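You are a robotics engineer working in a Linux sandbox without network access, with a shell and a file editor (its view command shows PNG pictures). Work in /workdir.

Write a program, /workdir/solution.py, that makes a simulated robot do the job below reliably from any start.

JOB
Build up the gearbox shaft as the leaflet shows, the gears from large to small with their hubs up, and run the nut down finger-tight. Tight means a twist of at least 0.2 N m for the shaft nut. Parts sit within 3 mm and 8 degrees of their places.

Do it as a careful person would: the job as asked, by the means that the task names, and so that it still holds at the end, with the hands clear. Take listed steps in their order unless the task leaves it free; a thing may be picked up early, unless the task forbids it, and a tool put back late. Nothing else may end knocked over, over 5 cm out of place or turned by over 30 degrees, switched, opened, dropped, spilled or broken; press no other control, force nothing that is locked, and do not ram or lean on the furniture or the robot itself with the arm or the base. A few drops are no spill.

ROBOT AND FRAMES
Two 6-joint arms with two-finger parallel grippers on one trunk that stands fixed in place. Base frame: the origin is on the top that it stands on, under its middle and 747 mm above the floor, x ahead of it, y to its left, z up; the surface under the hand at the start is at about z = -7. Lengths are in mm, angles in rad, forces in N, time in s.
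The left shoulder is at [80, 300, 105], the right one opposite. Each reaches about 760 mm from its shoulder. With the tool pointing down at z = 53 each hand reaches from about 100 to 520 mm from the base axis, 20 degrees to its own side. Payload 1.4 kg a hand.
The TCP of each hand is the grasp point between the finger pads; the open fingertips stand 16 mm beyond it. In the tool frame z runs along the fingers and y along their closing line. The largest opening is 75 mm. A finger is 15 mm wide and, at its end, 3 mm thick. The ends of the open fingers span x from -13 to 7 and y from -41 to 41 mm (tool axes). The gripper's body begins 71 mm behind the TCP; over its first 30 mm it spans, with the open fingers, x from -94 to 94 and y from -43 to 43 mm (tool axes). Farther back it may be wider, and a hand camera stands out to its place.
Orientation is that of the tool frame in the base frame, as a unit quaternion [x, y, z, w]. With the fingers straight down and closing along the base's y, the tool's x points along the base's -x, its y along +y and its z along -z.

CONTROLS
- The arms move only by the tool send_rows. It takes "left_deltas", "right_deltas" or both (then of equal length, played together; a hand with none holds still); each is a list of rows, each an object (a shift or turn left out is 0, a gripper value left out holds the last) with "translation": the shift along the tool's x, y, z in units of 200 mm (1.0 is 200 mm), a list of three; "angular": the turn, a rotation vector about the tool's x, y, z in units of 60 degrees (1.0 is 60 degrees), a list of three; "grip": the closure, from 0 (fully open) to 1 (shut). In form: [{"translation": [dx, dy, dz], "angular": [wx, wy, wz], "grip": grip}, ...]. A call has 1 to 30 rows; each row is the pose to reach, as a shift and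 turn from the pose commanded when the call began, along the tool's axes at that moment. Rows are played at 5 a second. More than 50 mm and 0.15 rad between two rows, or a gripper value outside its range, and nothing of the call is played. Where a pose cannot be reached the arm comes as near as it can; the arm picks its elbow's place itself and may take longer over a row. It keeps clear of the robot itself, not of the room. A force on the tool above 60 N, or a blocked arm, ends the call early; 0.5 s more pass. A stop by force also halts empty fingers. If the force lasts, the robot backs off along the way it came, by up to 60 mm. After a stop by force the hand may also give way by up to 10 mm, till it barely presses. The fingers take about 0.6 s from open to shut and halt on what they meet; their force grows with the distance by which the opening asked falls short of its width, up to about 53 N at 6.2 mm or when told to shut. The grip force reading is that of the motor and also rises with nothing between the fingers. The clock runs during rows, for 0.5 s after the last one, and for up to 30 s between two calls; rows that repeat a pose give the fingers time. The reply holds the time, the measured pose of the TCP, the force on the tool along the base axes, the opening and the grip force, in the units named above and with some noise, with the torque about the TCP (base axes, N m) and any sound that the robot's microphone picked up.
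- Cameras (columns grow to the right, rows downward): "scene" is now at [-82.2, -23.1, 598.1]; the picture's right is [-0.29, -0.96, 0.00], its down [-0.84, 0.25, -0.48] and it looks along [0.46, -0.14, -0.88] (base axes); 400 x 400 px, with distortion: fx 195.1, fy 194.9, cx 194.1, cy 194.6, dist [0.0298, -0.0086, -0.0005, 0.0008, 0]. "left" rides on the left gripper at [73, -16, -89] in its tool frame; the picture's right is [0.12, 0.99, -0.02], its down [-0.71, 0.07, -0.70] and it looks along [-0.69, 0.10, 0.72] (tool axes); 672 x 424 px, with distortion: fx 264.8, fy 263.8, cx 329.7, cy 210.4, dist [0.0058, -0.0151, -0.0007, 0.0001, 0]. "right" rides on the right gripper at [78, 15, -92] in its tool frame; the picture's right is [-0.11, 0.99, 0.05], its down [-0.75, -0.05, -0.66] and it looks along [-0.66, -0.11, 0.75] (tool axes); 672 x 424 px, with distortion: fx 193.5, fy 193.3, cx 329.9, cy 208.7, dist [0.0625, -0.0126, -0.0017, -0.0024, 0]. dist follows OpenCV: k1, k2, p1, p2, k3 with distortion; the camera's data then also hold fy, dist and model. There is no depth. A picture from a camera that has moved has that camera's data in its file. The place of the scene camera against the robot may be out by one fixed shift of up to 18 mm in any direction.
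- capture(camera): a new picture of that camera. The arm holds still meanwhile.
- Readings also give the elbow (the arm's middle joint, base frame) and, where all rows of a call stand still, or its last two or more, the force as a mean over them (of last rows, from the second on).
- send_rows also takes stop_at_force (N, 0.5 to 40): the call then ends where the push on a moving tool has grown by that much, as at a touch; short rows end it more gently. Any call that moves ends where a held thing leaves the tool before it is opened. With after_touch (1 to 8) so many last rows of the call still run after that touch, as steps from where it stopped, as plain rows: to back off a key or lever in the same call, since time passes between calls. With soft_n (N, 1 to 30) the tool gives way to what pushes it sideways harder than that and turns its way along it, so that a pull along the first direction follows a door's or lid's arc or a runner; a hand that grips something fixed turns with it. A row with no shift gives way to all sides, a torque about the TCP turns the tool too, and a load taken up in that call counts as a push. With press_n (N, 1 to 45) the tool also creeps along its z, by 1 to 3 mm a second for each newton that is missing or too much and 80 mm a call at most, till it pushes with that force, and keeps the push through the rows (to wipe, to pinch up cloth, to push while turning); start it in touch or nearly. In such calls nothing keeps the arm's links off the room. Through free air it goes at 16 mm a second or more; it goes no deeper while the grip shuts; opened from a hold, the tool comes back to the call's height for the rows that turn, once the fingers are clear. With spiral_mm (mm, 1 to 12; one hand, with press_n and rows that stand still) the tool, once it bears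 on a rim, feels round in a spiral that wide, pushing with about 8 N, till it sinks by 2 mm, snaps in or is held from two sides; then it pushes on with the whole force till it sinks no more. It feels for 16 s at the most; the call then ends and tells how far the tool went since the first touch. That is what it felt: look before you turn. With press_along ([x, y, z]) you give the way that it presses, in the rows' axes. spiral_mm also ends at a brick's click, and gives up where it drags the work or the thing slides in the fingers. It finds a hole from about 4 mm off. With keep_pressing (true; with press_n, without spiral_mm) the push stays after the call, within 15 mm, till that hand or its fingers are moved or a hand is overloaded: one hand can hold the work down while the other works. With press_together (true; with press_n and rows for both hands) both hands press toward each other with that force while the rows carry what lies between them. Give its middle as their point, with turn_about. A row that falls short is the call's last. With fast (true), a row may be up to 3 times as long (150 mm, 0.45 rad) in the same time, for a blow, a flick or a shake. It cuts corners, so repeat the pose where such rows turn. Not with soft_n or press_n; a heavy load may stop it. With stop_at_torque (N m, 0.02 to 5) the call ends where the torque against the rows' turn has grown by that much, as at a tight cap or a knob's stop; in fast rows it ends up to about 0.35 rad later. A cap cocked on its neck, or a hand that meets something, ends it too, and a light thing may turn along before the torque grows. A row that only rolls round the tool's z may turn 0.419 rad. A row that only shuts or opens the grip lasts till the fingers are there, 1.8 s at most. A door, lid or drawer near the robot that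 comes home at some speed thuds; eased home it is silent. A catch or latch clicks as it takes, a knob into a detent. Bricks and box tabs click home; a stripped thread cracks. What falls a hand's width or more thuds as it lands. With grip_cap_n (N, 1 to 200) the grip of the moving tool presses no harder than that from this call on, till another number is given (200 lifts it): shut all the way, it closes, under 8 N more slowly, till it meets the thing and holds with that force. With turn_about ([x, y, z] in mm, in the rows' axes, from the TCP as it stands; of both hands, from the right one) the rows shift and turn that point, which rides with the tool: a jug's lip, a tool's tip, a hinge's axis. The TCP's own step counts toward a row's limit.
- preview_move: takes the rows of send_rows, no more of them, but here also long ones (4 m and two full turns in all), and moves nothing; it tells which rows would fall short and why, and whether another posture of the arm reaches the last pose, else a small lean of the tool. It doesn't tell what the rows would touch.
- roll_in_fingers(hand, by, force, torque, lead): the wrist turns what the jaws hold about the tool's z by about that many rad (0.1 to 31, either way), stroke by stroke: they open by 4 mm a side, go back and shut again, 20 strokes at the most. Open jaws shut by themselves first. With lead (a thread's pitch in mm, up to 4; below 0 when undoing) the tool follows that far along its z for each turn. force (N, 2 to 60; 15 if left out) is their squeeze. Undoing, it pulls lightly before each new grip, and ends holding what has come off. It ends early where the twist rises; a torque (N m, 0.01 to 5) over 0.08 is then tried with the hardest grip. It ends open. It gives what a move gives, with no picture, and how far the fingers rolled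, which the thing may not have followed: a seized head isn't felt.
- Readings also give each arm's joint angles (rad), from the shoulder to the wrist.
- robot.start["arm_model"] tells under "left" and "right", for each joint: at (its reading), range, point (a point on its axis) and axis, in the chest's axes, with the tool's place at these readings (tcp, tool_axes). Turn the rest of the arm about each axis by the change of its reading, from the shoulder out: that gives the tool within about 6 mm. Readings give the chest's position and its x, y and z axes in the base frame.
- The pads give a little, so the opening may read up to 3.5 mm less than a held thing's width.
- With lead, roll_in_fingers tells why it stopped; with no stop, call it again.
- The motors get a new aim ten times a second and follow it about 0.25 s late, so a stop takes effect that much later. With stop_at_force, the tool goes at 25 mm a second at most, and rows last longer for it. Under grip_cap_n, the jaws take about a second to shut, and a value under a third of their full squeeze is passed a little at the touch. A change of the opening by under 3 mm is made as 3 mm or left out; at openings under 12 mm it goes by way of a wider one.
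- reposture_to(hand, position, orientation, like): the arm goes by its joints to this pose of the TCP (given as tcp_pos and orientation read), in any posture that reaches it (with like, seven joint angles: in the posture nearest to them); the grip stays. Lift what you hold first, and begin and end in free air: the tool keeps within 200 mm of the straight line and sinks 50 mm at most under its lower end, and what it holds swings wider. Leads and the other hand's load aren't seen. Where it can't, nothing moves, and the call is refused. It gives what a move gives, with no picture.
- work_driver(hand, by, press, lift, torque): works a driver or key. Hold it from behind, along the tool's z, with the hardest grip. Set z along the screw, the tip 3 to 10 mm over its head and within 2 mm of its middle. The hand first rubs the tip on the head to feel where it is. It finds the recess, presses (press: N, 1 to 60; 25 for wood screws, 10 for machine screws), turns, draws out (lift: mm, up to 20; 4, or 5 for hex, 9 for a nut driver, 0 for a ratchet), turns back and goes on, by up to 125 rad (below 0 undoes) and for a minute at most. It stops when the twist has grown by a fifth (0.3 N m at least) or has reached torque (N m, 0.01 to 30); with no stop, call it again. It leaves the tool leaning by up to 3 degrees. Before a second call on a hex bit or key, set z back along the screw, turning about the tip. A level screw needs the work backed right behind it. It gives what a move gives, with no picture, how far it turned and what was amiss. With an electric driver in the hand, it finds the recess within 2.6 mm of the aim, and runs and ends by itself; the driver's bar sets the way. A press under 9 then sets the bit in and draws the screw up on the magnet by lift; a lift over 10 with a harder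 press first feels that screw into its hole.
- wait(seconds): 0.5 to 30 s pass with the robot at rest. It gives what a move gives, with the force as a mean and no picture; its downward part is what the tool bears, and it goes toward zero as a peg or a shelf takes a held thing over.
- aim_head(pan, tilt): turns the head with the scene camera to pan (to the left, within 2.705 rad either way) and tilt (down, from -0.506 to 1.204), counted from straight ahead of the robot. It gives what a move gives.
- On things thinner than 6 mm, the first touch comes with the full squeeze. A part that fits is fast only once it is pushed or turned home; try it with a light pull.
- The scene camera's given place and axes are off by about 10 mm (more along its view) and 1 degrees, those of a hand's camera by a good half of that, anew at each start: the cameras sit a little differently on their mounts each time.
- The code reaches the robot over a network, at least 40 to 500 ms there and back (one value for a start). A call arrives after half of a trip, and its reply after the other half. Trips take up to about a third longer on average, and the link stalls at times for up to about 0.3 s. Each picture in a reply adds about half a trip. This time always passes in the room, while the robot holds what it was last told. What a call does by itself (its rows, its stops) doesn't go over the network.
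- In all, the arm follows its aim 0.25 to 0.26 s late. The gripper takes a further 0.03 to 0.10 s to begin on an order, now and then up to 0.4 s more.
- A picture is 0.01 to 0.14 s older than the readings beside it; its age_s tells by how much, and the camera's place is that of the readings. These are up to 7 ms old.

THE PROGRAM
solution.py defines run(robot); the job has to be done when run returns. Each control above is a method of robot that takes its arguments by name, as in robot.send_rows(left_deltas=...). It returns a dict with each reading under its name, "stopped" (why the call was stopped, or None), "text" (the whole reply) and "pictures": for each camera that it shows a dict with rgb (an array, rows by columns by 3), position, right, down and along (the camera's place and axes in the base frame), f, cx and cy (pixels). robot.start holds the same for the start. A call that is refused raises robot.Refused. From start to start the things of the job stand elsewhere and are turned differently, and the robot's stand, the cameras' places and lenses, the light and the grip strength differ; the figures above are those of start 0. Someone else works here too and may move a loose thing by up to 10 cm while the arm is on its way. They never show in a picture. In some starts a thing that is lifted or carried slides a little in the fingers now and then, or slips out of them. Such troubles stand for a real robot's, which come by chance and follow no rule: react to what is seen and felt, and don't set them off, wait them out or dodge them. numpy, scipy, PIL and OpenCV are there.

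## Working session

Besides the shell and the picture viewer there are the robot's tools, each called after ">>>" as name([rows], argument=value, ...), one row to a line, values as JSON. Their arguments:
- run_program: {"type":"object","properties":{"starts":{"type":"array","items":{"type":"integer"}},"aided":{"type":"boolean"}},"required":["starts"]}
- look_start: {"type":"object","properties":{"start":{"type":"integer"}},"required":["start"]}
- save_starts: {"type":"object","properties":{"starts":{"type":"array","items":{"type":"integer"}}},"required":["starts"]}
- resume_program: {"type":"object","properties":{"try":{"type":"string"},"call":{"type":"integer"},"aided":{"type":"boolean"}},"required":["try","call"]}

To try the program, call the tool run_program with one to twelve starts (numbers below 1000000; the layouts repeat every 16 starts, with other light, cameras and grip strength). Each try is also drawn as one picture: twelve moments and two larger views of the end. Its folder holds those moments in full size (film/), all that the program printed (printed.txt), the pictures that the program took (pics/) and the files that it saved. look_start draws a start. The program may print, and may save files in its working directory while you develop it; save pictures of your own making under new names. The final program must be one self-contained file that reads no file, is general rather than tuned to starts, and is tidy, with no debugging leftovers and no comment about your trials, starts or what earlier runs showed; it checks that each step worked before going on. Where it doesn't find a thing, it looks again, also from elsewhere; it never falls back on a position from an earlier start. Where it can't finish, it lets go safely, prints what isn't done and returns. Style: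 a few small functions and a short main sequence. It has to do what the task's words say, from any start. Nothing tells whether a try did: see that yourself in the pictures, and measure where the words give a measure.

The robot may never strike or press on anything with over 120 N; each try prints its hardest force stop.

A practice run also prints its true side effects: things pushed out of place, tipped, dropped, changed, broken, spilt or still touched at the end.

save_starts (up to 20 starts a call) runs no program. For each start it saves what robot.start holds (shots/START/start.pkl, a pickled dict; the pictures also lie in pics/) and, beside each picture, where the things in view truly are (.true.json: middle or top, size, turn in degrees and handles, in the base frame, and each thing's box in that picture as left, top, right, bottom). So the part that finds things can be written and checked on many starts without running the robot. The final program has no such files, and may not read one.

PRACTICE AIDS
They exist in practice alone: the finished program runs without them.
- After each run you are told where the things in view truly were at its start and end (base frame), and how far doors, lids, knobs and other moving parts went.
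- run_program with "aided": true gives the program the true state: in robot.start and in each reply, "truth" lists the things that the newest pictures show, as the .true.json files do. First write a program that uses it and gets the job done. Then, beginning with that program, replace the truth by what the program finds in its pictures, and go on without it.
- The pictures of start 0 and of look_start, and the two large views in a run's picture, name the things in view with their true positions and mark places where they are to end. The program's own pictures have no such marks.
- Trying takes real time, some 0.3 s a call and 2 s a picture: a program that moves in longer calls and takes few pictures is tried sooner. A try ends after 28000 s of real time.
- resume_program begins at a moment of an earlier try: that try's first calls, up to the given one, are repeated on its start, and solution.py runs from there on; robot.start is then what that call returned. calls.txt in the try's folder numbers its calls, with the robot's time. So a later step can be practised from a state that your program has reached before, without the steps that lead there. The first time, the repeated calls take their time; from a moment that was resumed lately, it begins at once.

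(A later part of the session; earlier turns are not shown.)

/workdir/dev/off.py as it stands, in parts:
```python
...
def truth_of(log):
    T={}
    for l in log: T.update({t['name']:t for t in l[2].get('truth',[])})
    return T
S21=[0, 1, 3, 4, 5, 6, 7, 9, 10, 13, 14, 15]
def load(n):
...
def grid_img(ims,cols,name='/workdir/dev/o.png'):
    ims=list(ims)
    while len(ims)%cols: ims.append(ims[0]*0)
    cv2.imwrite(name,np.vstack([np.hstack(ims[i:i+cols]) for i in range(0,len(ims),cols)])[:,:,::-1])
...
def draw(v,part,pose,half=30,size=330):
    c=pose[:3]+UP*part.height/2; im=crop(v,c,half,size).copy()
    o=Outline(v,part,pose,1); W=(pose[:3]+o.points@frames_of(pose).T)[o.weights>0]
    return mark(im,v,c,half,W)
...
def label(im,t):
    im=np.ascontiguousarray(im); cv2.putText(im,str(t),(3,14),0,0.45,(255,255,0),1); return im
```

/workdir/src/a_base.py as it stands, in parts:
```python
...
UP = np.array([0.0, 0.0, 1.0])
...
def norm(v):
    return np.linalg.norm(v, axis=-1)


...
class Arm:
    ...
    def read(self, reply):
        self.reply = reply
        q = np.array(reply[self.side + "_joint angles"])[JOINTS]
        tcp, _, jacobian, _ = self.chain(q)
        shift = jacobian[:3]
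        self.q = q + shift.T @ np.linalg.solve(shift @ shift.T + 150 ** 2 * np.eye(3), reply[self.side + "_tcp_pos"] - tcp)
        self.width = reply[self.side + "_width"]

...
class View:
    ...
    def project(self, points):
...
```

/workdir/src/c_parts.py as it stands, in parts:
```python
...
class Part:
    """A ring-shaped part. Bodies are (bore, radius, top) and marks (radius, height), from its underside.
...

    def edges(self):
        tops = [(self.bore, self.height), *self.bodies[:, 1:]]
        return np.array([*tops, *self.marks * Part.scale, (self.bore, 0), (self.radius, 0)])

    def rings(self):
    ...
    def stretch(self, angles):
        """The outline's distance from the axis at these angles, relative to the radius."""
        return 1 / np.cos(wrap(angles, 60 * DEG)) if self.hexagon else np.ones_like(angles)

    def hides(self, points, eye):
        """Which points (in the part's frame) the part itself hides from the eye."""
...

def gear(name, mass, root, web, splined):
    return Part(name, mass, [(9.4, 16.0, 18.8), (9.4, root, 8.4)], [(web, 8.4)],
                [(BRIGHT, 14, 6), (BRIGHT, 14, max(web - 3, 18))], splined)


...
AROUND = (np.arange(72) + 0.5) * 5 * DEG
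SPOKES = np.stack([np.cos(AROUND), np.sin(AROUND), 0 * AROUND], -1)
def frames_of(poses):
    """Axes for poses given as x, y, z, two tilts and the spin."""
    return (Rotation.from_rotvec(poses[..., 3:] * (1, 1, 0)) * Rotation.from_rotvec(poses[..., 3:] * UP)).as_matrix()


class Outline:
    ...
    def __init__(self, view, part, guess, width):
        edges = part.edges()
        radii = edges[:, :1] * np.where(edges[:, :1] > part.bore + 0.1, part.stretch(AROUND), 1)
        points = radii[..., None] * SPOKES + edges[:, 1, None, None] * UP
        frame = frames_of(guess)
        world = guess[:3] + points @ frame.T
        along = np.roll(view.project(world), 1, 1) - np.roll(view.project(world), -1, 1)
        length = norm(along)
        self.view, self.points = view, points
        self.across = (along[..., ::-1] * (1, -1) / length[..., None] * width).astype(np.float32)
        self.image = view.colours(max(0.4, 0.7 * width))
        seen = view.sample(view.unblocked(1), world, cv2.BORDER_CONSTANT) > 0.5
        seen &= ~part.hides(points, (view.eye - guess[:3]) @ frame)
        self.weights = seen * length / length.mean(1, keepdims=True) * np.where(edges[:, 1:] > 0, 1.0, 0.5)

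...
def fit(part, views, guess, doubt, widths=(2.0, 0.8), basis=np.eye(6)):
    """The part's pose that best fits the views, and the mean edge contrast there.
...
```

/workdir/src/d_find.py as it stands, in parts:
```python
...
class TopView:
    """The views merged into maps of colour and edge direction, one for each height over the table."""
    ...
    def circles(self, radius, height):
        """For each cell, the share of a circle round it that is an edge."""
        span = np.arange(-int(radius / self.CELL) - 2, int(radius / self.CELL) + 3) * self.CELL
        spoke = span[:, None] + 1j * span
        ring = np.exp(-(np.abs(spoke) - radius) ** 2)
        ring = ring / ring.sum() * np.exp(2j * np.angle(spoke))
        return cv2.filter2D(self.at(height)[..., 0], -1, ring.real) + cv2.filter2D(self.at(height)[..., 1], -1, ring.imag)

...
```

```bash
cd /workdir && cat src/d_find.py src/z_dev.py dev/e11.py dev/common.py dev/off.py dev/t.py
```

```text
# ---------------------------------------------------------------- finding things

class TopView:
    """The views merged into maps of colour and edge direction, one for each height over the table."""

    CELL, STEP = 1.25, 2.5

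    def __init__(self, views, table):
        self.grid = table_grid(self.CELL, table + 12)
        sums = np.zeros((13, *self.grid.shape[:2], 6), np.float32)
        for view in views:
            colours = view.sample(view.colours(0.6), self.grid)
            slopes = sum((cv2.Sobel(c, -1, 0, 1) + 1j * cv2.Sobel(c, -1, 1, 0)) ** 2 for c in cv2.split(colours))
            slopes /= np.abs(slopes) + 0.35
            far, high = norm(self.grid - view.eye.astype(np.float32)), float(view.eye[2] - table)
            weight = view.sample(view.unblocked(4), self.grid, cv2.BORDER_CONSTANT)
            weight *= np.clip(high / far - 0.45, 0, 1) * (200 / far) ** 2
            layers = np.dstack([slopes.real, slopes.imag, colours, np.ones_like(weight)]) * weight[..., None]
            below = (view.eye - self.grid[0, 0])[1::-1] / self.CELL
            for level, total in enumerate(sums):
                zoom = (high - level * self.STEP) / (high - 12)
                total += cv2.warpAffine(layers, np.c_[np.eye(2) * zoom, below * (1 - zoom)], weight.shape[::-1])
        self.maps, self.table = sums[..., :5] / (sums[..., 5:] + 0.02), table

    def at(self, height):
        return self.maps[min(round(height / self.STEP), len(self.maps) - 1)]

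    def circles(self, radius, height):
        """For each cell, the share of a circle round it that is an edge."""
        span = np.arange(-int(radius / self.CELL) - 2, int(radius / self.CELL) + 3) * self.CELL
        spoke = span[:, None] + 1j * span
        ring = np.exp(-(np.abs(spoke) - radius) ** 2)
        ring = ring / ring.sum() * np.exp(2j * np.angle(spoke))
        return cv2.filter2D(self.at(height)[..., 0], -1, ring.real) + cv2.filter2D(self.at(height)[..., 1], -1, ring.imag)

    def profile(self, place, radii, height):
        """Share of edge and mean colours on circles round a place."""
        cells = (place + radii[:, None, None] * SPOKES - self.grid[0, 0])[..., 1::-1] / self.CELL
        values = cv2.remap(self.at(height), cells.astype(np.float32), None, cv2.INTER_NEAREST)
        return np.c_[(values[..., 0] * np.cos(2 * AROUND) + values[..., 1] * np.sin(2 * AROUND)).mean(1),
                     np.median(values[..., 2:], 1)]

    def peaks(self, rings, lifts, count):
        """The places where these circles show best."""
        score = np.max([sum(self.circles(radius, lift + height) for radius, height in rings) for lift in lifts], 0)
        score[score < ndimage.maximum_filter(score, 15)] = 0
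        return self.grid.reshape(-1, 3)[np.argsort(-score.ravel())[:count]].astype(float)

    def likeness(self, part, place, lift):
        """From 0 to about 1: how much the circles round a place are those of the part."""
        radii, rings = np.arange(2.0, 47.0), part.rings()
        inner = radii < part.hub + 2
        seen = np.vstack([self.profile(place, radii[inner], lift + part.height),
                          self.profile(place, radii[~inner], lift + part.bodies[-1, 2])])
        model = np.exp(-(radii - rings[:, :1]) ** 2 / 8).max(0)
        score = seen[:, 0] @ model / norm(model) / np.hypot(norm(seen[:, 0]), 0.25 * norm(model))
        for hue, radius, beside in part.shades:
            score *= np.clip(0.7 + 2 * (seen[round(radius) - 2, hue] - seen[round(beside) - 2, hue]), 0.5, 1)
        return score


import pickle, time, traceback
_LOG = []
_NOTES = open("notes.txt", "w")
_N = [0]
np.set_printoptions(precision=2, suppress=True, linewidth=220, legacy="1.25")


def _flat(a):
    for x in a:
        if isinstance(x, tuple):
            yield "("
            yield from _flat(x)
            yield ")"
        else:
            yield x


def note(*a):
    a = list(_flat(a))
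    print(f"[{_N[0]}]", *[round(float(x), 2) if isinstance(x, (float, np.floating)) else x for x in a], file=_NOTES, flush=True)


class Spy:
    def __init__(self, robot):
        self.robot, self.start, self.Refused = robot, robot.start, robot.Refused
        if "left" not in self.start["pictures"] or "right" not in self.start["pictures"]:
            self.start = dict(self.start, pictures={c: robot.capture(camera=c)["pictures"][c] for c in ("left", "right", "scene")})
            import os
            note("resumed", os.path.exists("/workdir/runs"), os.getcwd())
        self.truth = {t["name"]: t for t in robot.start.get("truth", [])}

    def __getattr__(self, name):
        def call(**k):
            r = getattr(self.robot, name)(**k)
            _N[0] += 1
            self.truth.update({t["name"]: t for t in r.get("truth", [])})
            if r.get("stopped") or "sound" in r["text"] or "out of reach" in r["text"]:
                note("REPLY", name, [l for l in r["text"].split("\n") if not l.startswith(("left_", "right_", "chest", "head"))])
            _LOG.append((name, {a: b for a, b in k.items() if "deltas" not in a}, {a: b for a, b in r.items() if a != "pictures"}))
            return r
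        return call


_VIEWS = []
_look = Arm.look


def _spy_look(self):
    v = _look(self)
    v.n = _N[0]
    v.k = len(_VIEWS)
    _VIEWS.append(v)
    return v


Arm.look = _spy_look


def plain(o, skip=("robot", "room", "arm", "reply", "arms")):
    return {k: v for k, v in vars(o).items() if k not in skip and not k.startswith("_")}


_run = run


def run(robot):
    t = time.process_time()
    try:
        _run(Spy(robot))
    except Exception:
        note(traceback.format_exc()[-900:])
        print("CRASH", traceback.format_exc()[-150:])
    finally:
        note("cpu", time.process_time() - t, "views", len(_VIEWS))
        arms = {v.arm.side: v.arm for v in _VIEWS}
        pickle.dump({"log": _LOG, "views": [dict(plain(v), side=v.arm.side, rgb=cv2.imencode(".png", v.rgb)[1]) for v in _VIEWS],
                     "arms": {s: plain(a) for s, a in arms.items()},
                     "room": plain(_VIEWS[0].arm.room) if _VIEWS else None}, open("log.pkl", "wb"))
def run(robot):
    room = Room()
    arms = [Arm(robot, side, room) for side in ("left", "right")]
    for arm in arms:
        arm.park()
    scene = View(robot.capture(camera="scene")["pictures"]["scene"])
    grid = table_grid(2, room.table + 8)
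    plates = [p.mean(0) for p in green_plates(scene.sample(scene.rgb, grid), grid)]
    for k, p in enumerate(plates):
        room.posts[k] = (*p, 45, 180)
    note(plates)
    views = []
    for arm, n in zip(arms, (20, 22)):
        views += survey(arm, share(arm), n)
        arm.park()
    calibrate(arms, views, room)
    note('views', len(views))
    s = max(plates, key=lambda p: p[1])
    for a in arms:
        for yaw, lean in ((-0.6, 35), (0, 28), (0, 40), (0.6, 35)):
            T = facing(a.heading(s) + yaw, lean * DEG)
            q = a.solve(np.array([s[0], s[1], 218]), T)
            if q is not None:
                a.travel(q, width=60); note('top', a.side, yaw, lean, a.look().k)
        a.park()
PINCH = np.array([-1.0, 0.0, 10.0])


def setup(robot):
    room = Room()
    room.table = TABLE
    arms = [Arm(robot, side, room) for side in ("left", "right")]
    for a in arms:
        a.errors = {k: np.array(v) for k, v in CAL[a.side].items()}
    room.posts['shaft'] = (*TIP[:2], 10, TIP[2]); room.posts['stack'] = (*TIP[:2], 43, 70)
    room.back = 510
    parts = kit()
    for p, pl, n in zip(parts, PLACES, NAMES):
        p.place, p.spin, p.true = np.array(pl[:3]), pl[5], n
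    return room, arms, parts


def tr(robot, part):
    t = robot.truth.get(part.true)
    return (t['centre'], t['yaw'], t['tilt'])


def state(arm):
    return arm.pose()[0], np.array(arm.reply[arm.side + '_contact_force']), (arm.command - arm.q) / DEG, arm.width


def in_hand(arm, part, view, rel):
    frame = view.tool @ rel[1]
    tilt = np.cross(UP, frame[:, 2])
    spin = rotvec(rot(tilt).T @ frame)[2]
    guess = np.r_[view.tcp + view.tool @ rel[0], tilt[:2], spin]
    basis = np.eye(6)
    y = view.tool[:, 1]
    B = np.array([np.cross(y, UP), y, UP]).T
    basis[:3, :3] = B
    basis[3:, 3:] = B
    pose, c = fit(part, [view], guess, [2, 1, 2, 0.02, 0.05, 0], (4, 2, 0.8), basis)
    return (view.tool.T @ (pose[:3] - view.tcp), view.tool.T @ frames_of(pose)), pose, c


def learn(arm):
    arm.sag = arm.command - arm.q - LAG * arm.sense


def wiggle(path, r0, r1=None, period=7):
    n = len(path)
    r = np.linspace(r0, r0 if r1 is None else r1, n)
    a = np.arange(n) * 2 * np.pi / period
    out = np.array(path)
    out[:, 3] += r * np.cos(a) / 195
    out[:, 4] += r * np.sin(a) / 195
    return [*out, path[-1]]


def plan(arm, part, lean, pinch, width):
    best = None
    for d in np.arange(-110, 111, 10) * DEG:
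        yaw = arm.heading(pinch) + d
        if part.hexagon:
            yaw -= wrap(yaw + np.pi / 2 - part.spin, 60 * DEG)
        tool = facing(yaw, lean)
        qs = [arm.solve(pinch + UP * h - tool @ PINCH, tool) for h in (0, 45)]
        if any(q is None for q in qs):
            continue
        g = min(arm.gap(q, -30, 0, width) for q in qs)
        s = min(g, 20) - 4 * abs(yaw - arm.heading(pinch))
        if best is None or s > best[0]:
            best = (s, g, tool, d / DEG)
    note('plan', best[1], best[3])
    return best[2]


def pick(robot, arm, part, lean):
    width = min(75, 2 * part.hub + 18)
    dz = UP * max(part.height - 5.5, 5.5)
    for _ in range(3):
        top = part.place + dz
        tool = plan(arm, part, lean, top, width)
        arm.travel(arm.solve(top + UP * 45 - tool @ PINCH, tool), width=width)
        v = arm.look()
        t = np.array(tr(robot, part)[0])
        if norm(t[:2] - top[:2]) > 25:
            note('moved', t)
            part.place[:2] = t[:2] + [7, -4]
        else:
            break
    pose, c = fit(part, [v], np.r_[part.place, 0, 0, part.spin], [4, 4, 0, 0, 0, 0.1 * part.hexagon], (4, 2, 0.8))
    note(part.name, 'hover', v.k, pose[:3] - part.place, c)
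    part.place = pose[:3]
    goal = part.place + dz - tool @ PINCH
    arm.follow(arm.line(goal + UP * 14, tool, 5))
    learn(arm)
    arm.follow(arm.line(goal - UP * (3 if part.height < 5 else 0), tool, 3))
    note('down', arm.pose()[0] - goal, state(arm), arm.look().k)
    arm.fingers(0, 4)
    note('shut', state(arm), tr(robot, part))
    tcp, T = arm.pose()
    rel = (T.T @ (part.place - tcp) * [1, 0, 1], T.T @ rot([0, 0, part.spin]))
    arm.follow(arm.line(tcp + UP * 60, tool, 10))
    v = arm.look()
    rel2, pose, c = in_hand(arm, part, v, rel)
    note('lifted', v.k, state(arm), tr(robot, part), rel[0], rel2[0], pose[3:] / DEG, c)
    return rel2


def bring(robot, arm, part, lean, rel):
    tool = facing(arm.heading(TIP), lean)
    arm.travel(arm.solve(TIP + UP * 28 - tool @ rel[0], facing(arm.heading(TIP), lean + 5 * DEG)), load=part.radius)
    for h in (16, 6):
        goal = TIP + UP * h - tool @ rel[0]
        arm.follow(arm.line(goal, tool, 2))
        learn(arm)
        note('h', h, arm.pose()[0] - goal, arm.sag / DEG, tr(robot, part))
    note('look', arm.look().k)
    return tool


def off(arm, rel):
    tcp, T = arm.pose()
    return tcp + T @ rel[0] - TIP
def rosette(path, r0, r1=None, phase=0.0):
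    n = len(path)
    r = np.linspace(r0, r0 if r1 is None else r1, n) * np.sin(np.arange(n) * np.pi / 3)
    a = phase + np.arange(n) * 0.21
    out = np.array(path)
    out[:, 3] += r * np.cos(a) / 195
    out[:, 4] += r * np.sin(a) / 195
    return [*out, path[-1]]


def full_stack(room, parts):
    z = TABLE + 27.6
    for p in parts[:-1]:
        room.posts[p.name] = (*TIP[:2], p.radius + 3, z + p.bodies[-1, 2]); z += p.height


def torque(arm):
    J = arm.chain(arm.q)[2].copy(); J[:3] /= 1000
    return np.linalg.solve(J.T, (arm.command - arm.q - arm.sag) * STIFFNESS)[5], arm.reply[arm.side + '_ft_torque'][2], (arm.command - arm.q)[5] / DEG
import sys,pickle,glob,time,os
import numpy as np
np.set_printoptions(precision=2,suppress=True,linewidth=220,legacy="1.25")
def note(*a): print(*[round(float(x),2) if isinstance(x,(float,np.floating)) else x for x in a])
for _f in sorted(glob.glob('/workdir/src/[a-y]_*.py')): exec(compile(open(_f).read(),_f,'exec'))
def rundir(n):
    n=str(n).split(':'); return glob.glob('/workdir/runs/%03d_start%s'%(int(n[0]),n[1] if len(n)>1 else '*'))[0]
NAMES=['large ball bearing', 'large gear', 'medium splined gear', 'brass selector sleeve', 'medium plain gear', 'small gear', 'black spacer', 'small ball bearing', 'shaft washer', 'shaft nut']
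def truth_of(log):
    T={}
    for l in log: T.update({t['name']:t for t in l[2].get('truth',[])})
    return T
S21=[0, 1, 3, 4, 5, 6, 7, 9, 10, 13, 14, 15]
def load(n):
    D=pickle.load(open(rundir(n)+'/log.pkl','rb'))
    room=Room(); vars(room).update(D['room']); arms={}
    for s,d in D['arms'].items():
        a=Arm.__new__(Arm); vars(a).update(d); a.room=room; arms[s]=a
    views=[]
    for d in D['views']:
        v=View.__new__(View); vars(v).update(d); v.arm=arms[d['side']]; v.rgb=cv2.imdecode(d['rgb'],1); views.append(v)
    return room,arms,views,D['log']
def grid_img(ims,cols,name='/workdir/dev/o.png'):
    ims=list(ims)
    while len(ims)%cols: ims.append(ims[0]*0)
    cv2.imwrite(name,np.vstack([np.hstack(ims[i:i+cols]) for i in range(0,len(ims),cols)])[:,:,::-1])
def refine_free(views,room,its=2):
    from scipy import sparse
    C0=np.array([v.eye for v in views]); R0=np.array([v.frame for v in views]); n=len(views); x=np.zeros((n,6)); pri=np.tile([.7,.7,.7,.003,.003,.003],n)
    def res(x):
        C=C0+x[:,:3]; R=Rotation.from_rotvec(x[:,3:]).as_matrix()@R0
        s=np.einsum("nkij,nkj->nki",R[pairs],rays); l=(room.table-C[pairs][...,2:])/s[...,2:]; p=(C[pairs]+s*l)[...,:2]
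        return (p[:,0]-p[:,1])/l.mean(1),C,R
    for it in range(its):
        pairs,rays=match_texture(views,room.table,1,4,True)
        for loose in (3,1,1):
            r=res(x)[0]; w=np.repeat(.4/np.hypot(.3*loose,norm(r)),2); rows=[];cols=[];vals=[]
            for i in range(n):
                sel=np.where((pairs==i).any(1))[0]
                for k in range(6):
                    y=x.copy(); y[i,k]+=1e-5; d=(res(y)[0][sel]-r[sel])/1e-5
                    rows+=[2*sel,2*sel+1]; cols+=[sel*0+i*6+k]*2; vals+=[d[:,0],d[:,1]]
            rows=np.concatenate(rows); A=sparse.csr_matrix((np.concatenate(vals)*w[rows],(rows,np.concatenate(cols))),shape=(r.size,6*n))
            x-=np.linalg.solve((A.T@A).toarray()+np.diag(1/pri**2),A.T@(w*r.ravel())+x.ravel()/pri**2).reshape(n,6)
        r,C,R=res(x); print('free',np.median(norm(r)),x.std(0)*[1,1,1,57,57,57])
        for v,c,f in zip(views,C,R): v.eye,v.frame=c,f
def patch(v,c,half,ppm,img=None):
    t=np.arange(-half*ppm,half*ppm)/ppm; X,Y=np.meshgrid(-t,-t,indexing='ij')
    px=v.project(np.stack([X,Y,0*X],-1)+c).astype(np.float32)
    return cv2.remap(v.rgb if img is None else img,px,None,cv2.INTER_CUBIC)
def crop(v,c,half,size):
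    # virtual camera looking straight at c, upright
    d=c-v.eye; d/=norm(d); r=np.cross(d,UP); r/=norm(r); dn=np.cross(d,r)
    t=np.linspace(-half,half,size); P=c+t[None,:,None]*r+t[:,None,None]*dn
    return cv2.remap(v.rgb,v.project(P).astype(np.float32),None,cv2.INTER_CUBIC)
def draw(v,part,pose,half=30,size=330):
    c=pose[:3]+UP*part.height/2; im=crop(v,c,half,size).copy()
    o=Outline(v,part,pose,1); W=(pose[:3]+o.points@frames_of(pose).T)[o.weights>0]
    return mark(im,v,c,half,W)
def mark(im,v,c,half,W,col=(0,255,0)):
    size=len(im); d=c-v.eye; D=norm(d); d=d/D; r=np.cross(d,UP); r/=norm(r); dn=np.cross(d,r); W=W-v.eye
    for p in (np.c_[W@r,W@dn]/(W@d)[:,None]*D/half+1)*(size-1)/2: cv2.circle(im,tuple(np.round(p).astype(int).tolist()),1,col,-1)
    return im
def label(im,t):
    im=np.ascontiguousarray(im); cv2.putText(im,str(t),(3,14),0,0.45,(255,255,0),1); return im
exec(open('/workdir/dev/off.py').read())
POS=pickle.load(open('dev/pos21.pkl','rb')); M=[];F=[]
for s in S21:
    room,arms,views,log=load(f'21:{s}'); Part.scale=1.01
    top=TopView(views,room.table); parts=kit(); t=time.time()
    lifts=lambda p:(0,7.5,10,18) if p.name=='washer' else (0,7.5,10)
    cands=[]
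    for p in parts:
        for c in top.peaks(p.rings(),lifts(p),12):
            if all(norm(c-o)>1 for o in cands): cands.append(c)
    S=np.array([[max(top.likeness(p,c,l) for l in lifts(p)) for p in parts] for c in cands]); cands=np.array(cands)
    D=np.array([norm(cands[:,:2]-POS[s,p.name][:2]) for p in parts])
    M.append([S[d<3].max(0) if (d<3).any() else np.zeros(10) for d in D]); f=D.min(0)>8; F.append(S[f].max(0,initial=0))
    print(s,len(cands),round(time.time()-t,1),[(parts[x.argmax()].name,round(x.max(),2),c[:2].astype(int).tolist()) for x,c in zip(S[f],cands[f]) if x.max()>.7])
M=np.array(M); d=np.array([np.diag(m) for m in M])
print('own min',d.min(0)); print('own mean',d.mean(0)); print('false max',np.max(F,0)); print('worst diff (row=true)'); print((M-d[:,:,None]).max(0))
```

```bash
cd /workdir && cat dev/e7.py dev/e8.py dev/e9.py dev/cal2.py dev/n.sh dev/v.py dev/c.py; python3 -c "
exec(open('dev/off.py').read())
room,arms,views,log=load('21:0')
T=truth_of(log)
for k,t in T.items(): print(k,{a:b for a,b in t.items() if a not in ('name','box','boxes')})
print(log[-1][2]['text'])
"
```

```text
def run(robot):
    room, (L, R), parts = setup(robot)
    for a in (L, R):
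        a.park()
    R.fingers(10)
    for lean in (-15, 0, 15, 30):
        T = facing(0, lean * DEG); p = np.array([310, -330, 30.])
        R.travel(R.solve(p + UP * 20, T)); R.follow(R.line(p, T, 4)); learn(R)
        R.follow(R.line(p - UP * 22, T, 3))
        note('touch', lean, R.pose()[0][2] - TABLE, np.arcsin(-R.pose()[1][2, 0]) / DEG)
    R.follow(R.line(p + UP * 30, T, 8))
    for part, arm in zip(parts, (R, L, R, L, L, R, R, R, R, L)):
        lean = 22 * DEG
        arm.sag *= 0
        rel = pick(robot, arm, part, lean)
        tool = bring(robot, arm, part, lean, rel)
        if part.hexagon:
            note('REL', rel[0].tolist(), rel[1].tolist(), arm.sag.tolist())
            break
        seat = TABLE + 27.6 + sum(p.height for p in parts[:parts.index(part)]) - TIP[2]
        for h in (-8, -16, -27, -50, -72):
            h = max(h, seat + 3)
            goal = TIP + UP * h - tool @ rel[0]
            arm.follow(arm.line(goal, tool, 2 if h > -30 else 4))
            note('h', h, off(arm, rel), tr(robot, part))
            for k in range(4):
                if off(arm, rel)[2] - h < 4.5:
                    break
                path = [arm.solve(TIP + UP * h - T @ rel[0], T, arm.q) for T in
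                        [rot(UP * a) @ tool for a in np.sin(np.arange(22) * 2 * np.pi / 21) * 15 * DEG * (k > 0) * part.splined]]
                arm.follow(wiggle(path, 1, 2.5 + k))
                note(' wiggle', k, off(arm, rel), tr(robot, part), arm.look().k)
            if h == seat + 3:
                break
        arm.fingers(2 * part.hub + 12, 6)
        arm.sag *= 0
        arm.follow(arm.line(TIP + UP * 35, tool, 8))
        note('out', arm.look().k, tr(robot, part))
        arm.park()
def run(robot):
    room, (L, R), parts = setup(robot)
    full_stack(room, parts)
    part, arm, lean = parts[-1], L, 18 * DEG
    rel = pick(robot, arm, part, lean)
    tool = bring(robot, arm, part, lean, rel)
    for h in (2, -2, -6):
        goal = TIP + UP * h - tool @ rel[0]
        arm.follow(rosette(arm.line(goal, tool, 0.3), 2))
        note('h', h, off(arm, rel), tr(robot, part), arm.look().k)
    note('REL', rel[0].tolist(), arm.sag.tolist())

    def turn(a, b, h, width):
        path = [arm.solve(TIP + UP * h - T @ rel[0], T, arm.q) for T in [rot(UP * x * DEG) @ tool for x in np.linspace(a, b, int(abs(a - b) / 6) + 1)]]
        arm.follow(path, width=width)
    turn(0, 30, -6, 0)
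    note('back', off(arm, rel), tr(robot, part), torque(arm))
    for k in range(8):
        h = off(arm, rel)[2] if k == 0 else h
        turn(30, -30, h - 3, 0)
        h = off(arm, rel)[2]
        note('fwd', off(arm, rel), tr(robot, part), torque(arm), arm.width)
        arm.fingers(34, 3)
        turn(-30, 30, h, 34)
        note('open', off(arm, rel), tr(robot, part), arm.look().k)
        arm.fingers(0, 3)
def run(robot):
    room, (L, R), parts = setup(robot)
    part, arm, lean = parts[-1], L, 22 * DEG
    rel = (np.array([0.75, 0, 17.]),)
    tool = facing(arm.heading(TIP), lean)

    def turn(a, b, h, width, step=6, **o):
        path = [arm.solve(TIP + UP * h - T @ rel[0], T, arm.q) for T in [rot(UP * x * DEG) @ tool for x in np.linspace(a, b, int(abs(a - b) / step) + 1)]]
        arm.follow(path, width=width, **o)
    h = -5.5
    arm.fingers(34, 3)
    turn(31, 31, h, 34)
    for k in range(5):
        arm.fingers(0, 2)
        w = arm.width
        turn(31, -30, h, 0)
        note('fwd', off(arm, rel), tr(robot, part), torque(arm), w, arm.width, arm.reply['clock'])
        h -= 1.75 / 6
        arm.fingers(34, 2)
        turn(-30, 31, h, 34)
    note(arm.look().k)
    for k in range(12):
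        arm.fingers(0, 3)
        for a in range(30, -29, -6):
            turn(a, a - 6, h, 0, 3)
            if torque(arm)[1] > 0.2:
                break
        note('fwd', a, off(arm, rel), tr(robot, part), torque(arm), arm.width)
        if torque(arm)[1] > 0.2:
            break
        h -= 1.75 / 6
        arm.fingers(34, 3)
        turn(-30, 31, h, 34)
        note(arm.look().k)
    for a in range(a - 6, a - 30, -2):
        turn(a, a - 2, h, 0, 1)
        note('tight', a, tr(robot, part), torque(arm), arm.width)
CAL={'left': {'zero': [0.012541880347822018, -0.0012763482957587667, -0.014408256060705735, -0.05420756821039099, -0.018246692489905937, 0.031372388879304165], 'play': [0.002579119667736336], 'drag': [0.002763474652826608, 0.00031910287739810126, 0.00028559123302517096, 1.2437582026354452e-06, 0.001541151864190666, 0.0009383223675577302], 'flex': [0.0008976054597149031, 0.0036833644958128293], 'foot': [-2.2982877125510432, 1.01668595108279, 0.056192486593300804], 'lean': [0.0034939187842198466, -0.00901006581276522], 'eye': [3.620550225252734, 1.519432217319198, -1.6598421311188591], 'squint': [0.0049106010817413035, -0.0011491936611313122, -0.0028202638701327596]}, 'right': {'zero': [-0.013749907817524989, -0.002683339583377558, 0.0029072865496862265, -0.0048219454195394616, 0.016415819325790407, 0.05625265442669446], 'play': [0.0021152081710562225], 'drag': [0.002752438063617917, 0.0004664705306701311, 0.000454440409398117, 0.0007325642019654289, 0.0018167279182964352, 0.0012066548660544564], 'flex': [0.0008999724511612987, 0.005197211826260437], 'foot': [2.29828764062102, -1.0166859490331068, -0.3297990968025314], 'lean': [0.0022991564178105077, -0.014844531164649725], 'eye': [0.5119156366100349, 1.7260790117836018, -2.5525378510185615], 'squint':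 [-0.008059546501112546, 0.003622484941608308, 0.0007787305184006248]}}
TABLE=-1.1440656622696972
PLACES=[[122.732, -35.566, -0.93, 0.0, 0.0, 0.0], [442.414, 210.328, -1.347, 0.0, 0.0, 0.0], [224.66, -23.784, -1.298, 0.0, 0.0, 0.0], [368.509, 51.775, -0.89, 0.0, 0.0, 0.0], [285.727, 188.151, -1.247, 0.0, 0.0, 0.0], [411.199, -143.117, -0.939, 0.0, 0.0, 0.0], [216.754, -208.123, -1.384, 0.0, 0.0, 0.0], [371.75, -290.153, -1.409, 0.0, 0.0, 0.0], [279.534, -100.074, 16.356, 0.0, 0.0, 0.0], [231.393, 56.503, -1.86, 0.0, 0.0, -0.37]]
TIP=np.array([306.55056156572823, 4.234551682649551, 172.07063967718176])
NAMES=['large ball bearing', 'large gear', 'medium splined gear', 'brass selector sleeve', 'medium plain gear', 'small gear', 'black spacer', 'small ball bearing', 'shaft washer', 'shaft nut']
#!/bin/bash
IFS=: read a b <<< "$1"
cat /workdir/runs/$(printf %03d $a)_start${b:-*}/notes.txt | tr -s ' ' | sed 's/\.0\([], ]\)/\1/g; s/\[ /[/g; s/ \]/]/g' | cut -c1-${2:-200}
# usage: v.py run cols scale k k k
exec(open('/workdir/dev/off.py').read())
room,arms,views,log=load(sys.argv[1])
s=float(sys.argv[3])
grid_img([label(cv2.resize(views[int(k)].rgb[::-1,::-1],None,fx=s,fy=s,interpolation=cv2.INTER_AREA if s<1 else cv2.INTER_CUBIC),k) for k in sys.argv[4:]],int(sys.argv[2]))
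# usage: c.py run cols half size x,y,z k k k : crops about a point
exec(open('/workdir/dev/off.py').read())
room,arms,views,log=load(sys.argv[1])
c=np.array(eval(sys.argv[5]),float) if sys.argv[5]!='tcp' else None
grid_img([label(crop(views[int(k)],c if c is not None else views[int(k)].tcp+views[int(k)].tool[:,2]*20,float(sys.argv[3]),int(sys.argv[4])),k) for k in sys.argv[6:]],int(sys.argv[2]))
large ball bearing {'centre': [126.0, 138.0, -1.0], 'size': [45.0, 45.0, 13.0], 'yaw': 115.0, 'tilt': 0, 'foot_top_z': [-7.0, 6.0]}
large gear {'centre': [375.0, 89.0, 2.0], 'size': [86.0, 86.0, 19.0], 'yaw': -166.0, 'tilt': 0, 'foot_top_z': [-7.0, 12.0]}
medium splined gear {'centre': [391.0, -120.0, 2.0], 'size': [75.0, 75.0, 19.0], 'yaw': -146.0, 'tilt': 0, 'foot_top_z': [-7.0, 12.0]}
brass selector sleeve {'centre': [229.0, -1.0, 0.0], 'size': [42.0, 42.0, 15.0], 'yaw': 173.0, 'tilt': 0, 'foot_top_z': [-7.0, 8.0]}
medium plain gear {'centre': [146.0, -69.0, 2.0], 'size': [64.0, 64.0, 19.0], 'yaw': 102.0, 'tilt': 0, 'foot_top_z': [-7.0, 12.0]}
black spacer {'centre': [191.0, -231.0, -1.0], 'size': [28.0, 28.0, 13.0], 'yaw': -112.0, 'tilt': 0, 'foot_top_z': [-7.0, 6.0]}
small ball bearing {'centre': [391.0, -298.0, -2.0], 'size': [40.0, 40.0, 11.0], 'yaw': -81.0, 'tilt': 0, 'foot_top_z': [-7.0, 4.0]}
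shaft washer {'centre': [272.0, -234.0, 5.0], 'size': [27.0, 27.0, 4.0], 'yaw': -82.0, 'tilt': 0, 'foot_top_z': [3.0, 7.0]}
shaft nut {'centre': [309.0, 170.0, -2.0], 'size': [18.0, 21.0, 10.0], 'yaw': -173.0, 'tilt': 0, 'foot_top_z': [-7.0, 3.0]}
toothed steel plate {'centre': [252.0, 300.0, 13.0], 'size': [103.0, 103.0, 2.0], 'yaw': -87.0, 'tilt': 0, 'foot_top_z': [12.0, 14.0]}
clutch spring {'centre': [302.0, 411.0, 18.0], 'size': [16.0, 16.0, 21.0], 'yaw': -87.0, 'tilt': 0, 'foot_top_z': [8.0, 29.0]}
brass thrust button {'centre': [401.0, 441.0, 7.0], 'size': [19.0, 19.0, 21.0], 'yaw': -87.0, 'tilt': 0, 'foot_top_z': [-3.0, 17.0]}
knurled spring nut {'centre': [249.0, 398.0, 14.0], 'size': [18.0, 18.0, 11.0], 'yaw': -94.0, 'tilt': 0, 'foot_top_z': [8.0, 19.0]}
gear stack leaflet {'centre': [597.0, -112.0, 130.0], 'size': [435.0, 199.0, 275.0], 'yaw': -87.0, 'tilt': 0, 'foot_top_z': [-7.0, 267.0]}
small gear {'centre': [176.0, -373.0, 2.0], 'size': [52.0, 52.0, 19.0], 'yaw': -92.0, 'tilt': 0, 'foot_top_z': [-7.0, 12.0]}
clock: 211.1
left_tcp_pos: [392.5, 300.8, 249.6]
left_orientation: [-0.003, 0.949, 0.001, 0.315]
left_contact_force: [3.8, -1.0, 3.8]
left_mean force: [3.17, -0.21, 3.62]
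left_ft_torque: [0.02, 0.07, 0.09]
left_width: 60.3
left_gripper_force: 0.0
left_joint angles: [-0.002, -0.103, 0.0, 1.503, 1.101, 1.574, 0.003]
left_elbow: [53.1, 299.9, 368.0]
right_tcp_pos: [390.6, -298.8, 246.0]
right_orientation: [-0.002, 0.952, 0.002, 0.307]
right_contact_force: [-4.4, 0.8, -4.3]
right_mean force: [-3.71, 0.68, -4.12]
right_ft_torque: [0.02, 0.06, 0.07]
right_width: 60.3
right_gripper_force: 0.1
right_joint angles: [0.0, -0.099, 0.0, 1.508, 1.11, 1.564, -0.003]
right_elbow: [53.9, -300.0, 368.1]
right joints allow a turn about the tool's z of: [2.094, -2.094]
chest position: [-0.1, -0.1, 105.0]
chest axes: [[1.0, 0.0, 0.0], [0.0, 1.0, 0.0], [0.0, 0.0, 1.0]]
head pan, tilt: [-0.29, 1.07]
```

```bash
cd /workdir && dev/n.sh 21:0; python3 dev/v.py 21:0 4 0.6 42 43 44 45 46 47 48 49
```

```text
[5] [array([272.33, -253.47], dtype=float32), array([253.93, -149.18], dtype=float32)]
[86] calib 2041 2.58 -3.54
[86] calib 2410 1.85 -4.41
[86] calib 1894 0.68 -5.38
[86] calib 1902 0.65 -5.66
[86] views 39
[88] top left 0 40 39
[90] top left 0.6 35 40
[93] top right -0.6 35 41
[95] top right 0 28 42
[97] top right 0 40 43
[99] top right 0.6 35 44
[100] cpu 36.44 views 45Traceback (most recent call last):
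  File "/workdir/dev/v.py", line 5, in <module>
    grid_img([label(cv2.resize(views[int(k)].rgb[::-1,::-1],None,fx=s,fy=s,interpolation=cv2.INTER_AREA if s<1 else cv2.INTER_CUBIC),k) for k in sys.argv[4:]],int(sys.argv[2]))
                               ~~~~~^^^^^^^^
IndexError: list index out of range
```

```bash
cd /workdir && python3 dev/v.py 21:0 2 1 39 40 41 42 43 44
```

```text
(no output)
```

View /workdir/dev/o.png

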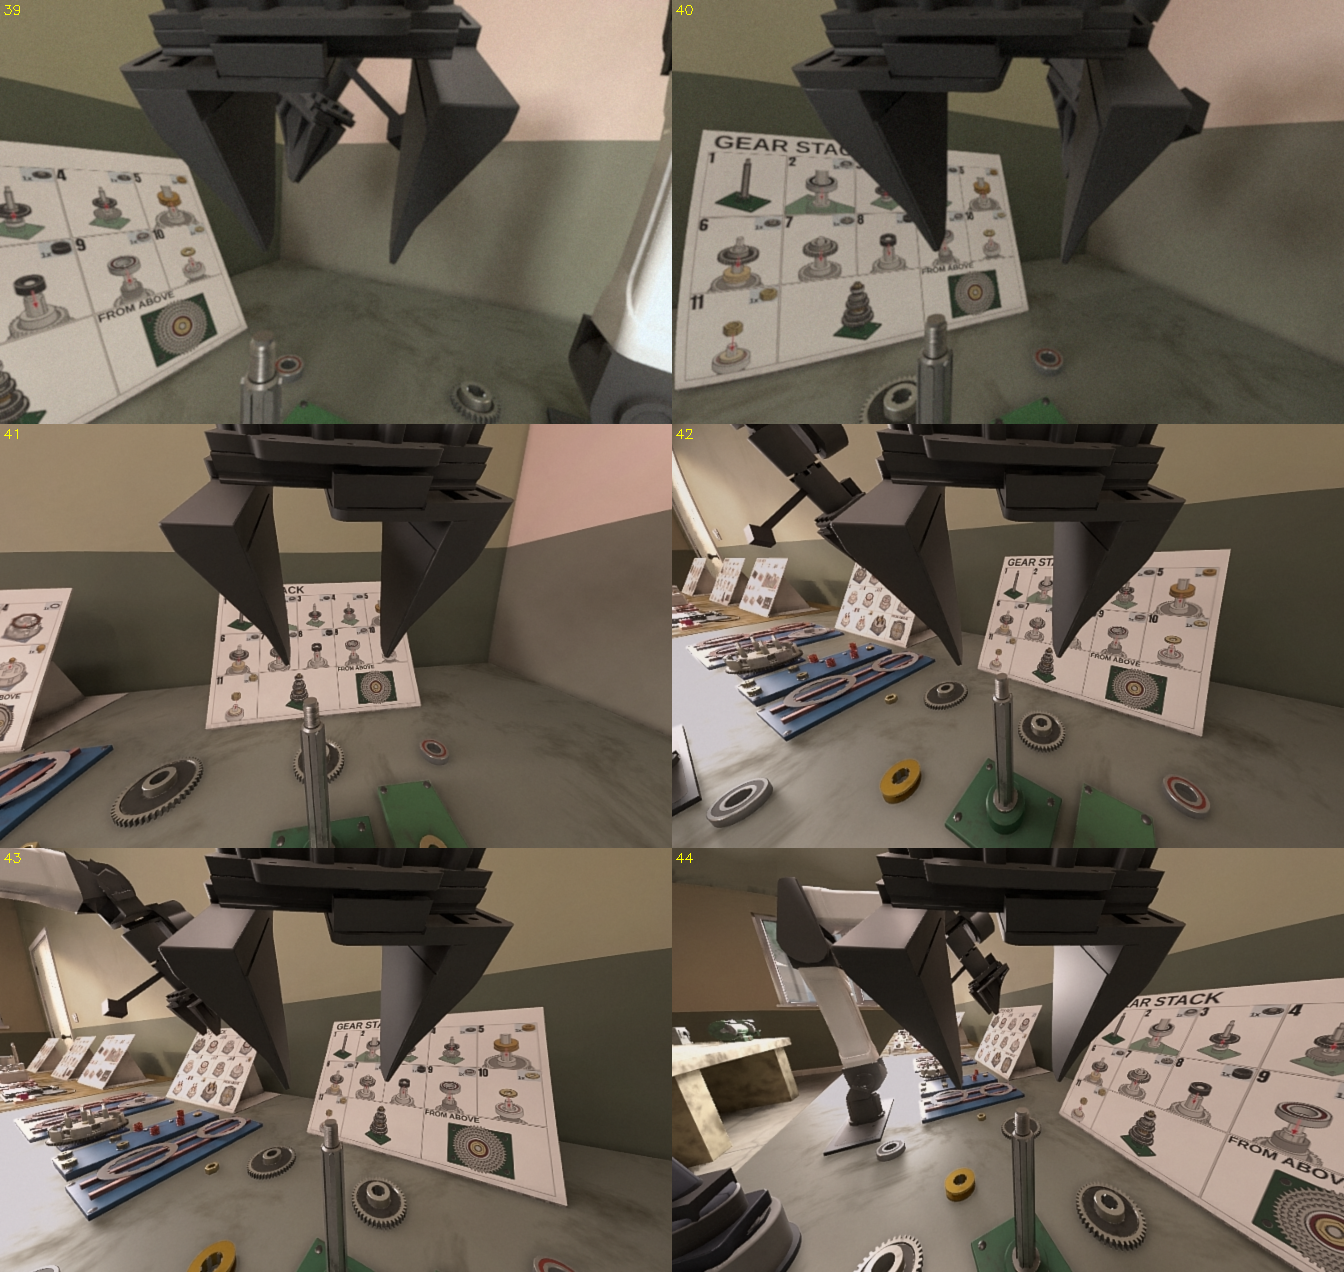

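```bash
cd /workdir && python3 - <<'E'
s=open('src/c_parts.py').read()
s=s.replace('''    def edges(self):
        tops = [(self.bore, self.height), *self.bodies[:, 1:]]
        return np.array([*tops, *self.marks * Part.scale, (self.bore, 0), (self.radius, 0)])
''','''    def edges(self, eye):
        """Curves in the part's frame that show as edges."""
        tops = [(self.bore, self.height), *self.bodies[:, 1:]]
        radii, heights = np.array([*tops, *self.marks * Part.scale, (self.bore, 0), (self.radius, 0)]).T[..., None]
        radii = radii * np.where(radii > self.bore + 0.1, self.stretch(AROUND), 1)
        return radii[..., None] * SPOKES + heights[..., None] * UP
''')
s=s.replace('''def gear(name''','''class Tip(Part):
    """The shaft's threaded end, from the shoulder where the ribs begin."""

    def __init__(self):
        super().__init__("shaft", 0, [(0.0, 4.8, 17.5), (0.0, 5.8, 16.5)])

    def edges(self, eye):
        aside = np.cross(UP, eye) / norm(eye[:2])
        flanks = [np.linspace(low * UP, high * UP, len(AROUND)) + aside * radius * sign
                  for radius, low, high in ((5.8, 0, 16.5), (8.8, -40, -2)) for sign in (1, -1)]
        return np.array([4.8 * SPOKES + 17.5 * UP, 5.8 * SPOKES + 16.5 * UP, 5.8 * SPOKES + 0.1 * UP, *flanks]) * Part.scale


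def gear(name''')
s=s.replace('''        edges = part.edges()
        radii = edges[:, :1] * np.where(edges[:, :1] > part.bore + 0.1, part.stretch(AROUND), 1)
        points = radii[..., None] * SPOKES + edges[:, 1, None, None] * UP
        frame = frames_of(guess)
        world = guess[:3] + points @ frame.T
        along = np.roll(view.project(world), 1, 1) - np.roll(view.project(world), -1, 1)
        length = norm(along)
''','''        frame = frames_of(guess)
        eye = (view.eye - guess[:3]) @ frame
        points = part.edges(eye)
        world = guess[:3] + points @ frame.T
        along = np.gradient(view.project(world), axis=1)
        length = norm(along) + 1e-6
''')
s=s.replace('''part.hides(points, (view.eye - guess[:3]) @ frame)''','part.hides(points, eye)')
s=s.replace('np.where(edges[:, 1:] > 0, 1.0, 0.5)','np.where(points[..., 2] > 0, 1.0, 0.5)')
open('src/c_parts.py','w').write(s)
E
cat > dev/t5.py <<'E'
exec(open('/workdir/dev/off.py').read())
ims=[]
for s in S21:
    room,arms,views,log=load(f'21:{s}'); Part.scale=1.01
    sv=[v for v in views if v.width<30]; tv=[v for v in views if v.width>30]
    top=TopView(sv,room.table)
    rings=np.array([(20.9,22.3),(12.9,27.6)])
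    score=sum(top.circles(*r) for r in rings)
    out=[]
    for k in (0,1):
        if k not in room.posts: continue
        near=norm(top.grid[...,:2]-room.posts[k][:2])<45
        i=np.argmax(np.where(near,score,-1)); out.append((score.ravel()[i],top.grid.reshape(-1,3)[i][:2],np.array(room.posts[k][:2])))
    best=max(out,key=lambda o:o[0])
    print(s,[(round(float(o[0]),2),(o[1]-o[2]).round().tolist()) for o in out],best[1],truth_of(log)['large gear']['size'][0])
    for side in arms:
        vs=[v for v in tv if v.arm.side==side]
        if not vs: continue
        g=np.r_[best[1],room.table+158,0,0,0]
        p,c=fit(Tip(),vs,g,[3,3,5,0,0,0],(4,2,0.8))
        print('   ',side,len(vs),p[:2]-g[:2],round((p[2]-room.table)/155.7,3),round(c,2),[(fit(Tip(),[v],p,[1.5,1.5,0,0,0,0])[0]-p)[:2].round(1).tolist() for v in vs])
        ims.append(label(draw(vs[0],Tip(),p,22,220),f'{s} {side}'))
grid_img(ims,6)
E
python3 dev/t5.py
```

```text
0 [(0.44, [3.0, 30.0]), (0.71, [17.0, 20.0])] [ 271.25 -128.75] 86.0
    left 2 [-4.1   0.26] 1.033 0.23 [[-1.6, 1.2], [0.7, -0.1]]
    right 4 [0.98 1.09] 1.011 0.38 [[0.1, 0.0], [-0.1, 0.1], [-0.2, -0.1], [-0.0, -0.0]]
1 [(0.25, [3.0, -14.0]), (0.63, [16.0, -2.0])] [286.25  45.  ] 90.0
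    left 4 [ 0.45 -1.57] 1.07 0.31 [[0.1, -0.2], [-0.2, 0.1], [-1.8, 1.6], [0.6, 0.1]]
    right 4 [ 0.76 -1.17] 1.049 0.38 [[0.5, -0.6], [-0.6, -0.5], [0.7, 0.7], [0.1, -0.1]]
3 [(0.55, [-24.0, -13.0]), (0.66, [18.0, -7.0])] [285.  -37.5] 89.0
    left 4 [-0.24 -0.88] 0.997 0.25 [[-0.1, 1.0], [-2.5, -2.2], [0.3, 0.0], [0.4, -0.0]]
    right 4 [-0.52  0.4 ] 1.008 0.3 [[1.2, -0.2], [-0.4, 0.1], [1.6, 1.7], [0.3, 0.5]]
4 [(0.33, [15.0, 4.0]), (0.78, [-1.0, 6.0])] [263.75  -5.  ] 86.0
    left 4 [ 0.84 -0.4 ] 1.001 0.29 [[-0.1, 0.1], [0.4, 0.0], [0.2, 0.4], [2.2, -0.6]]
    right 4 [-0.31  0.2 ] 0.982 0.35 [[3.6, 0.8], [-0.7, -0.4], [0.1, -0.1], [-0.1, 0.0]]
5 [(0.12, [-28.0, -18.0]), (0.69, [-27.0, 5.0])] [287.5    1.25] 88.0
    left 4 [-4.6  -1.45] 1.01 0.23 [[0.2, -0.8], [0.1, -0.4], [1.6, -2.8], [-0.2, 0.3]]
    right 4 [ 0.16 -0.79] 1.005 0.3 [[0.7, -0.1], [-0.3, -0.4], [-0.4, -0.3], [0.2, 0.4]]
6 [(0.71, [-43.0, 6.0]), (0.74, [-0.0, 6.0])] [287.5 -30. ] 86.0
    left 4 [1.84 0.25] 1.01 0.28 [[-0.1, -0.1], [-0.1, -0.2], [0.1, 0.5], [-0.1, -0.2]]
    right 4 [1.55 0.55] 1.005 0.34 [[0.7, 0.2], [-0.3, 0.2], [-0.1, -0.5], [-0.2, -0.0]]
7 [(0.61, [-27.0, -3.0]), (0.76, [11.0, 2.0])] [285.   -86.25] 89.0
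    left 4 [-0.32 -0.7 ] 1.055 0.26 [[0.5, 1.3], [-0.4, 0.3], [-1.2, 1.0], [0.3, 0.1]]
    right 4 [-0.74 -1.66] 1.058 0.36 [[0.1, -0.3], [0.5, 0.6], [-0.9, -0.5], [-0.0, -0.2]]
9 [(0.57, [-35.0, -7.0]), (0.74, [6.0, -1.0])] [281.25  35.  ] 87.0
    left 4 [ 0.13 -1.29] 1.021 0.29 [[0.1, 0.1], [-0.1, 0.2], [0.4, -0.3], [-0.3, -0.0]]
    right 4 [ 0.54 -1.67] 0.995 0.34 [[0.7, 0.1], [-0.3, -0.2], [0.6, 0.6], [0.1, -0.3]]
10 [(0.56, [-39.0, -2.0]), (0.76, [-0.0, -0.0])] [285.  30.] 85.0
    left 4 [ 0.77 -0.39] 1.003 0.35 [[-0.1, -0.5], [0.1, 0.0], [-0.3, 0.4], [0.1, 0.0]]
    right 4 [-0.15 -1.06] 1.004 0.39 [[0.7, -0.1], [-1.0, -0.8], [-0.3, -0.2], [0.2, 0.3]]
13 [(0.31, [35.0, -8.0]), (0.7, [22.0, -3.0])] [292.5 -55. ] 87.0
    left 4 [ 0.83 -1.4 ] 1.011 0.29 [[0.1, -0.8], [2.3, -2.7], [-0.1, 0.2], [0.0, 0.0]]
    right 4 [-0.27  0.12] 1.029 0.41 [[0.2, 0.1], [0.2, -0.0], [-0.3, -0.3], [0.6, 2.2]]
14 [(0.27, [6.0, 0.0]), (0.71, [4.0, 6.0])] [297.5 -42.5] 90.0
    left 4 [-0.65 -0.25] 1.032 0.26 [[0.3, -0.1], [-1.7, 0.7], [-0.7, 0.3], [3.5, -0.4]]
    right 4 [1.04 0.26] 1.066 0.41 [[0.8, -0.4], [-0.8, -0.3], [-0.5, -0.1], [0.4, 1.1]]
15 [(0.32, [-21.0, -10.0]), (0.82, [-4.0, 1.0])] [255.   -81.25] 89.0
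    left 4 [ 1.39 -2.48] 1.046 0.28 [[0.1, 0.6], [-0.4, 0.3], [-1.6, 3.3], [-0.5, 0.1]]
    right 4 [-0.06 -0.52] 1.05 0.39 [[0.2, 0.0], [0.0, -0.1], [-0.2, -0.0], [-0.2, -0.6]]
```

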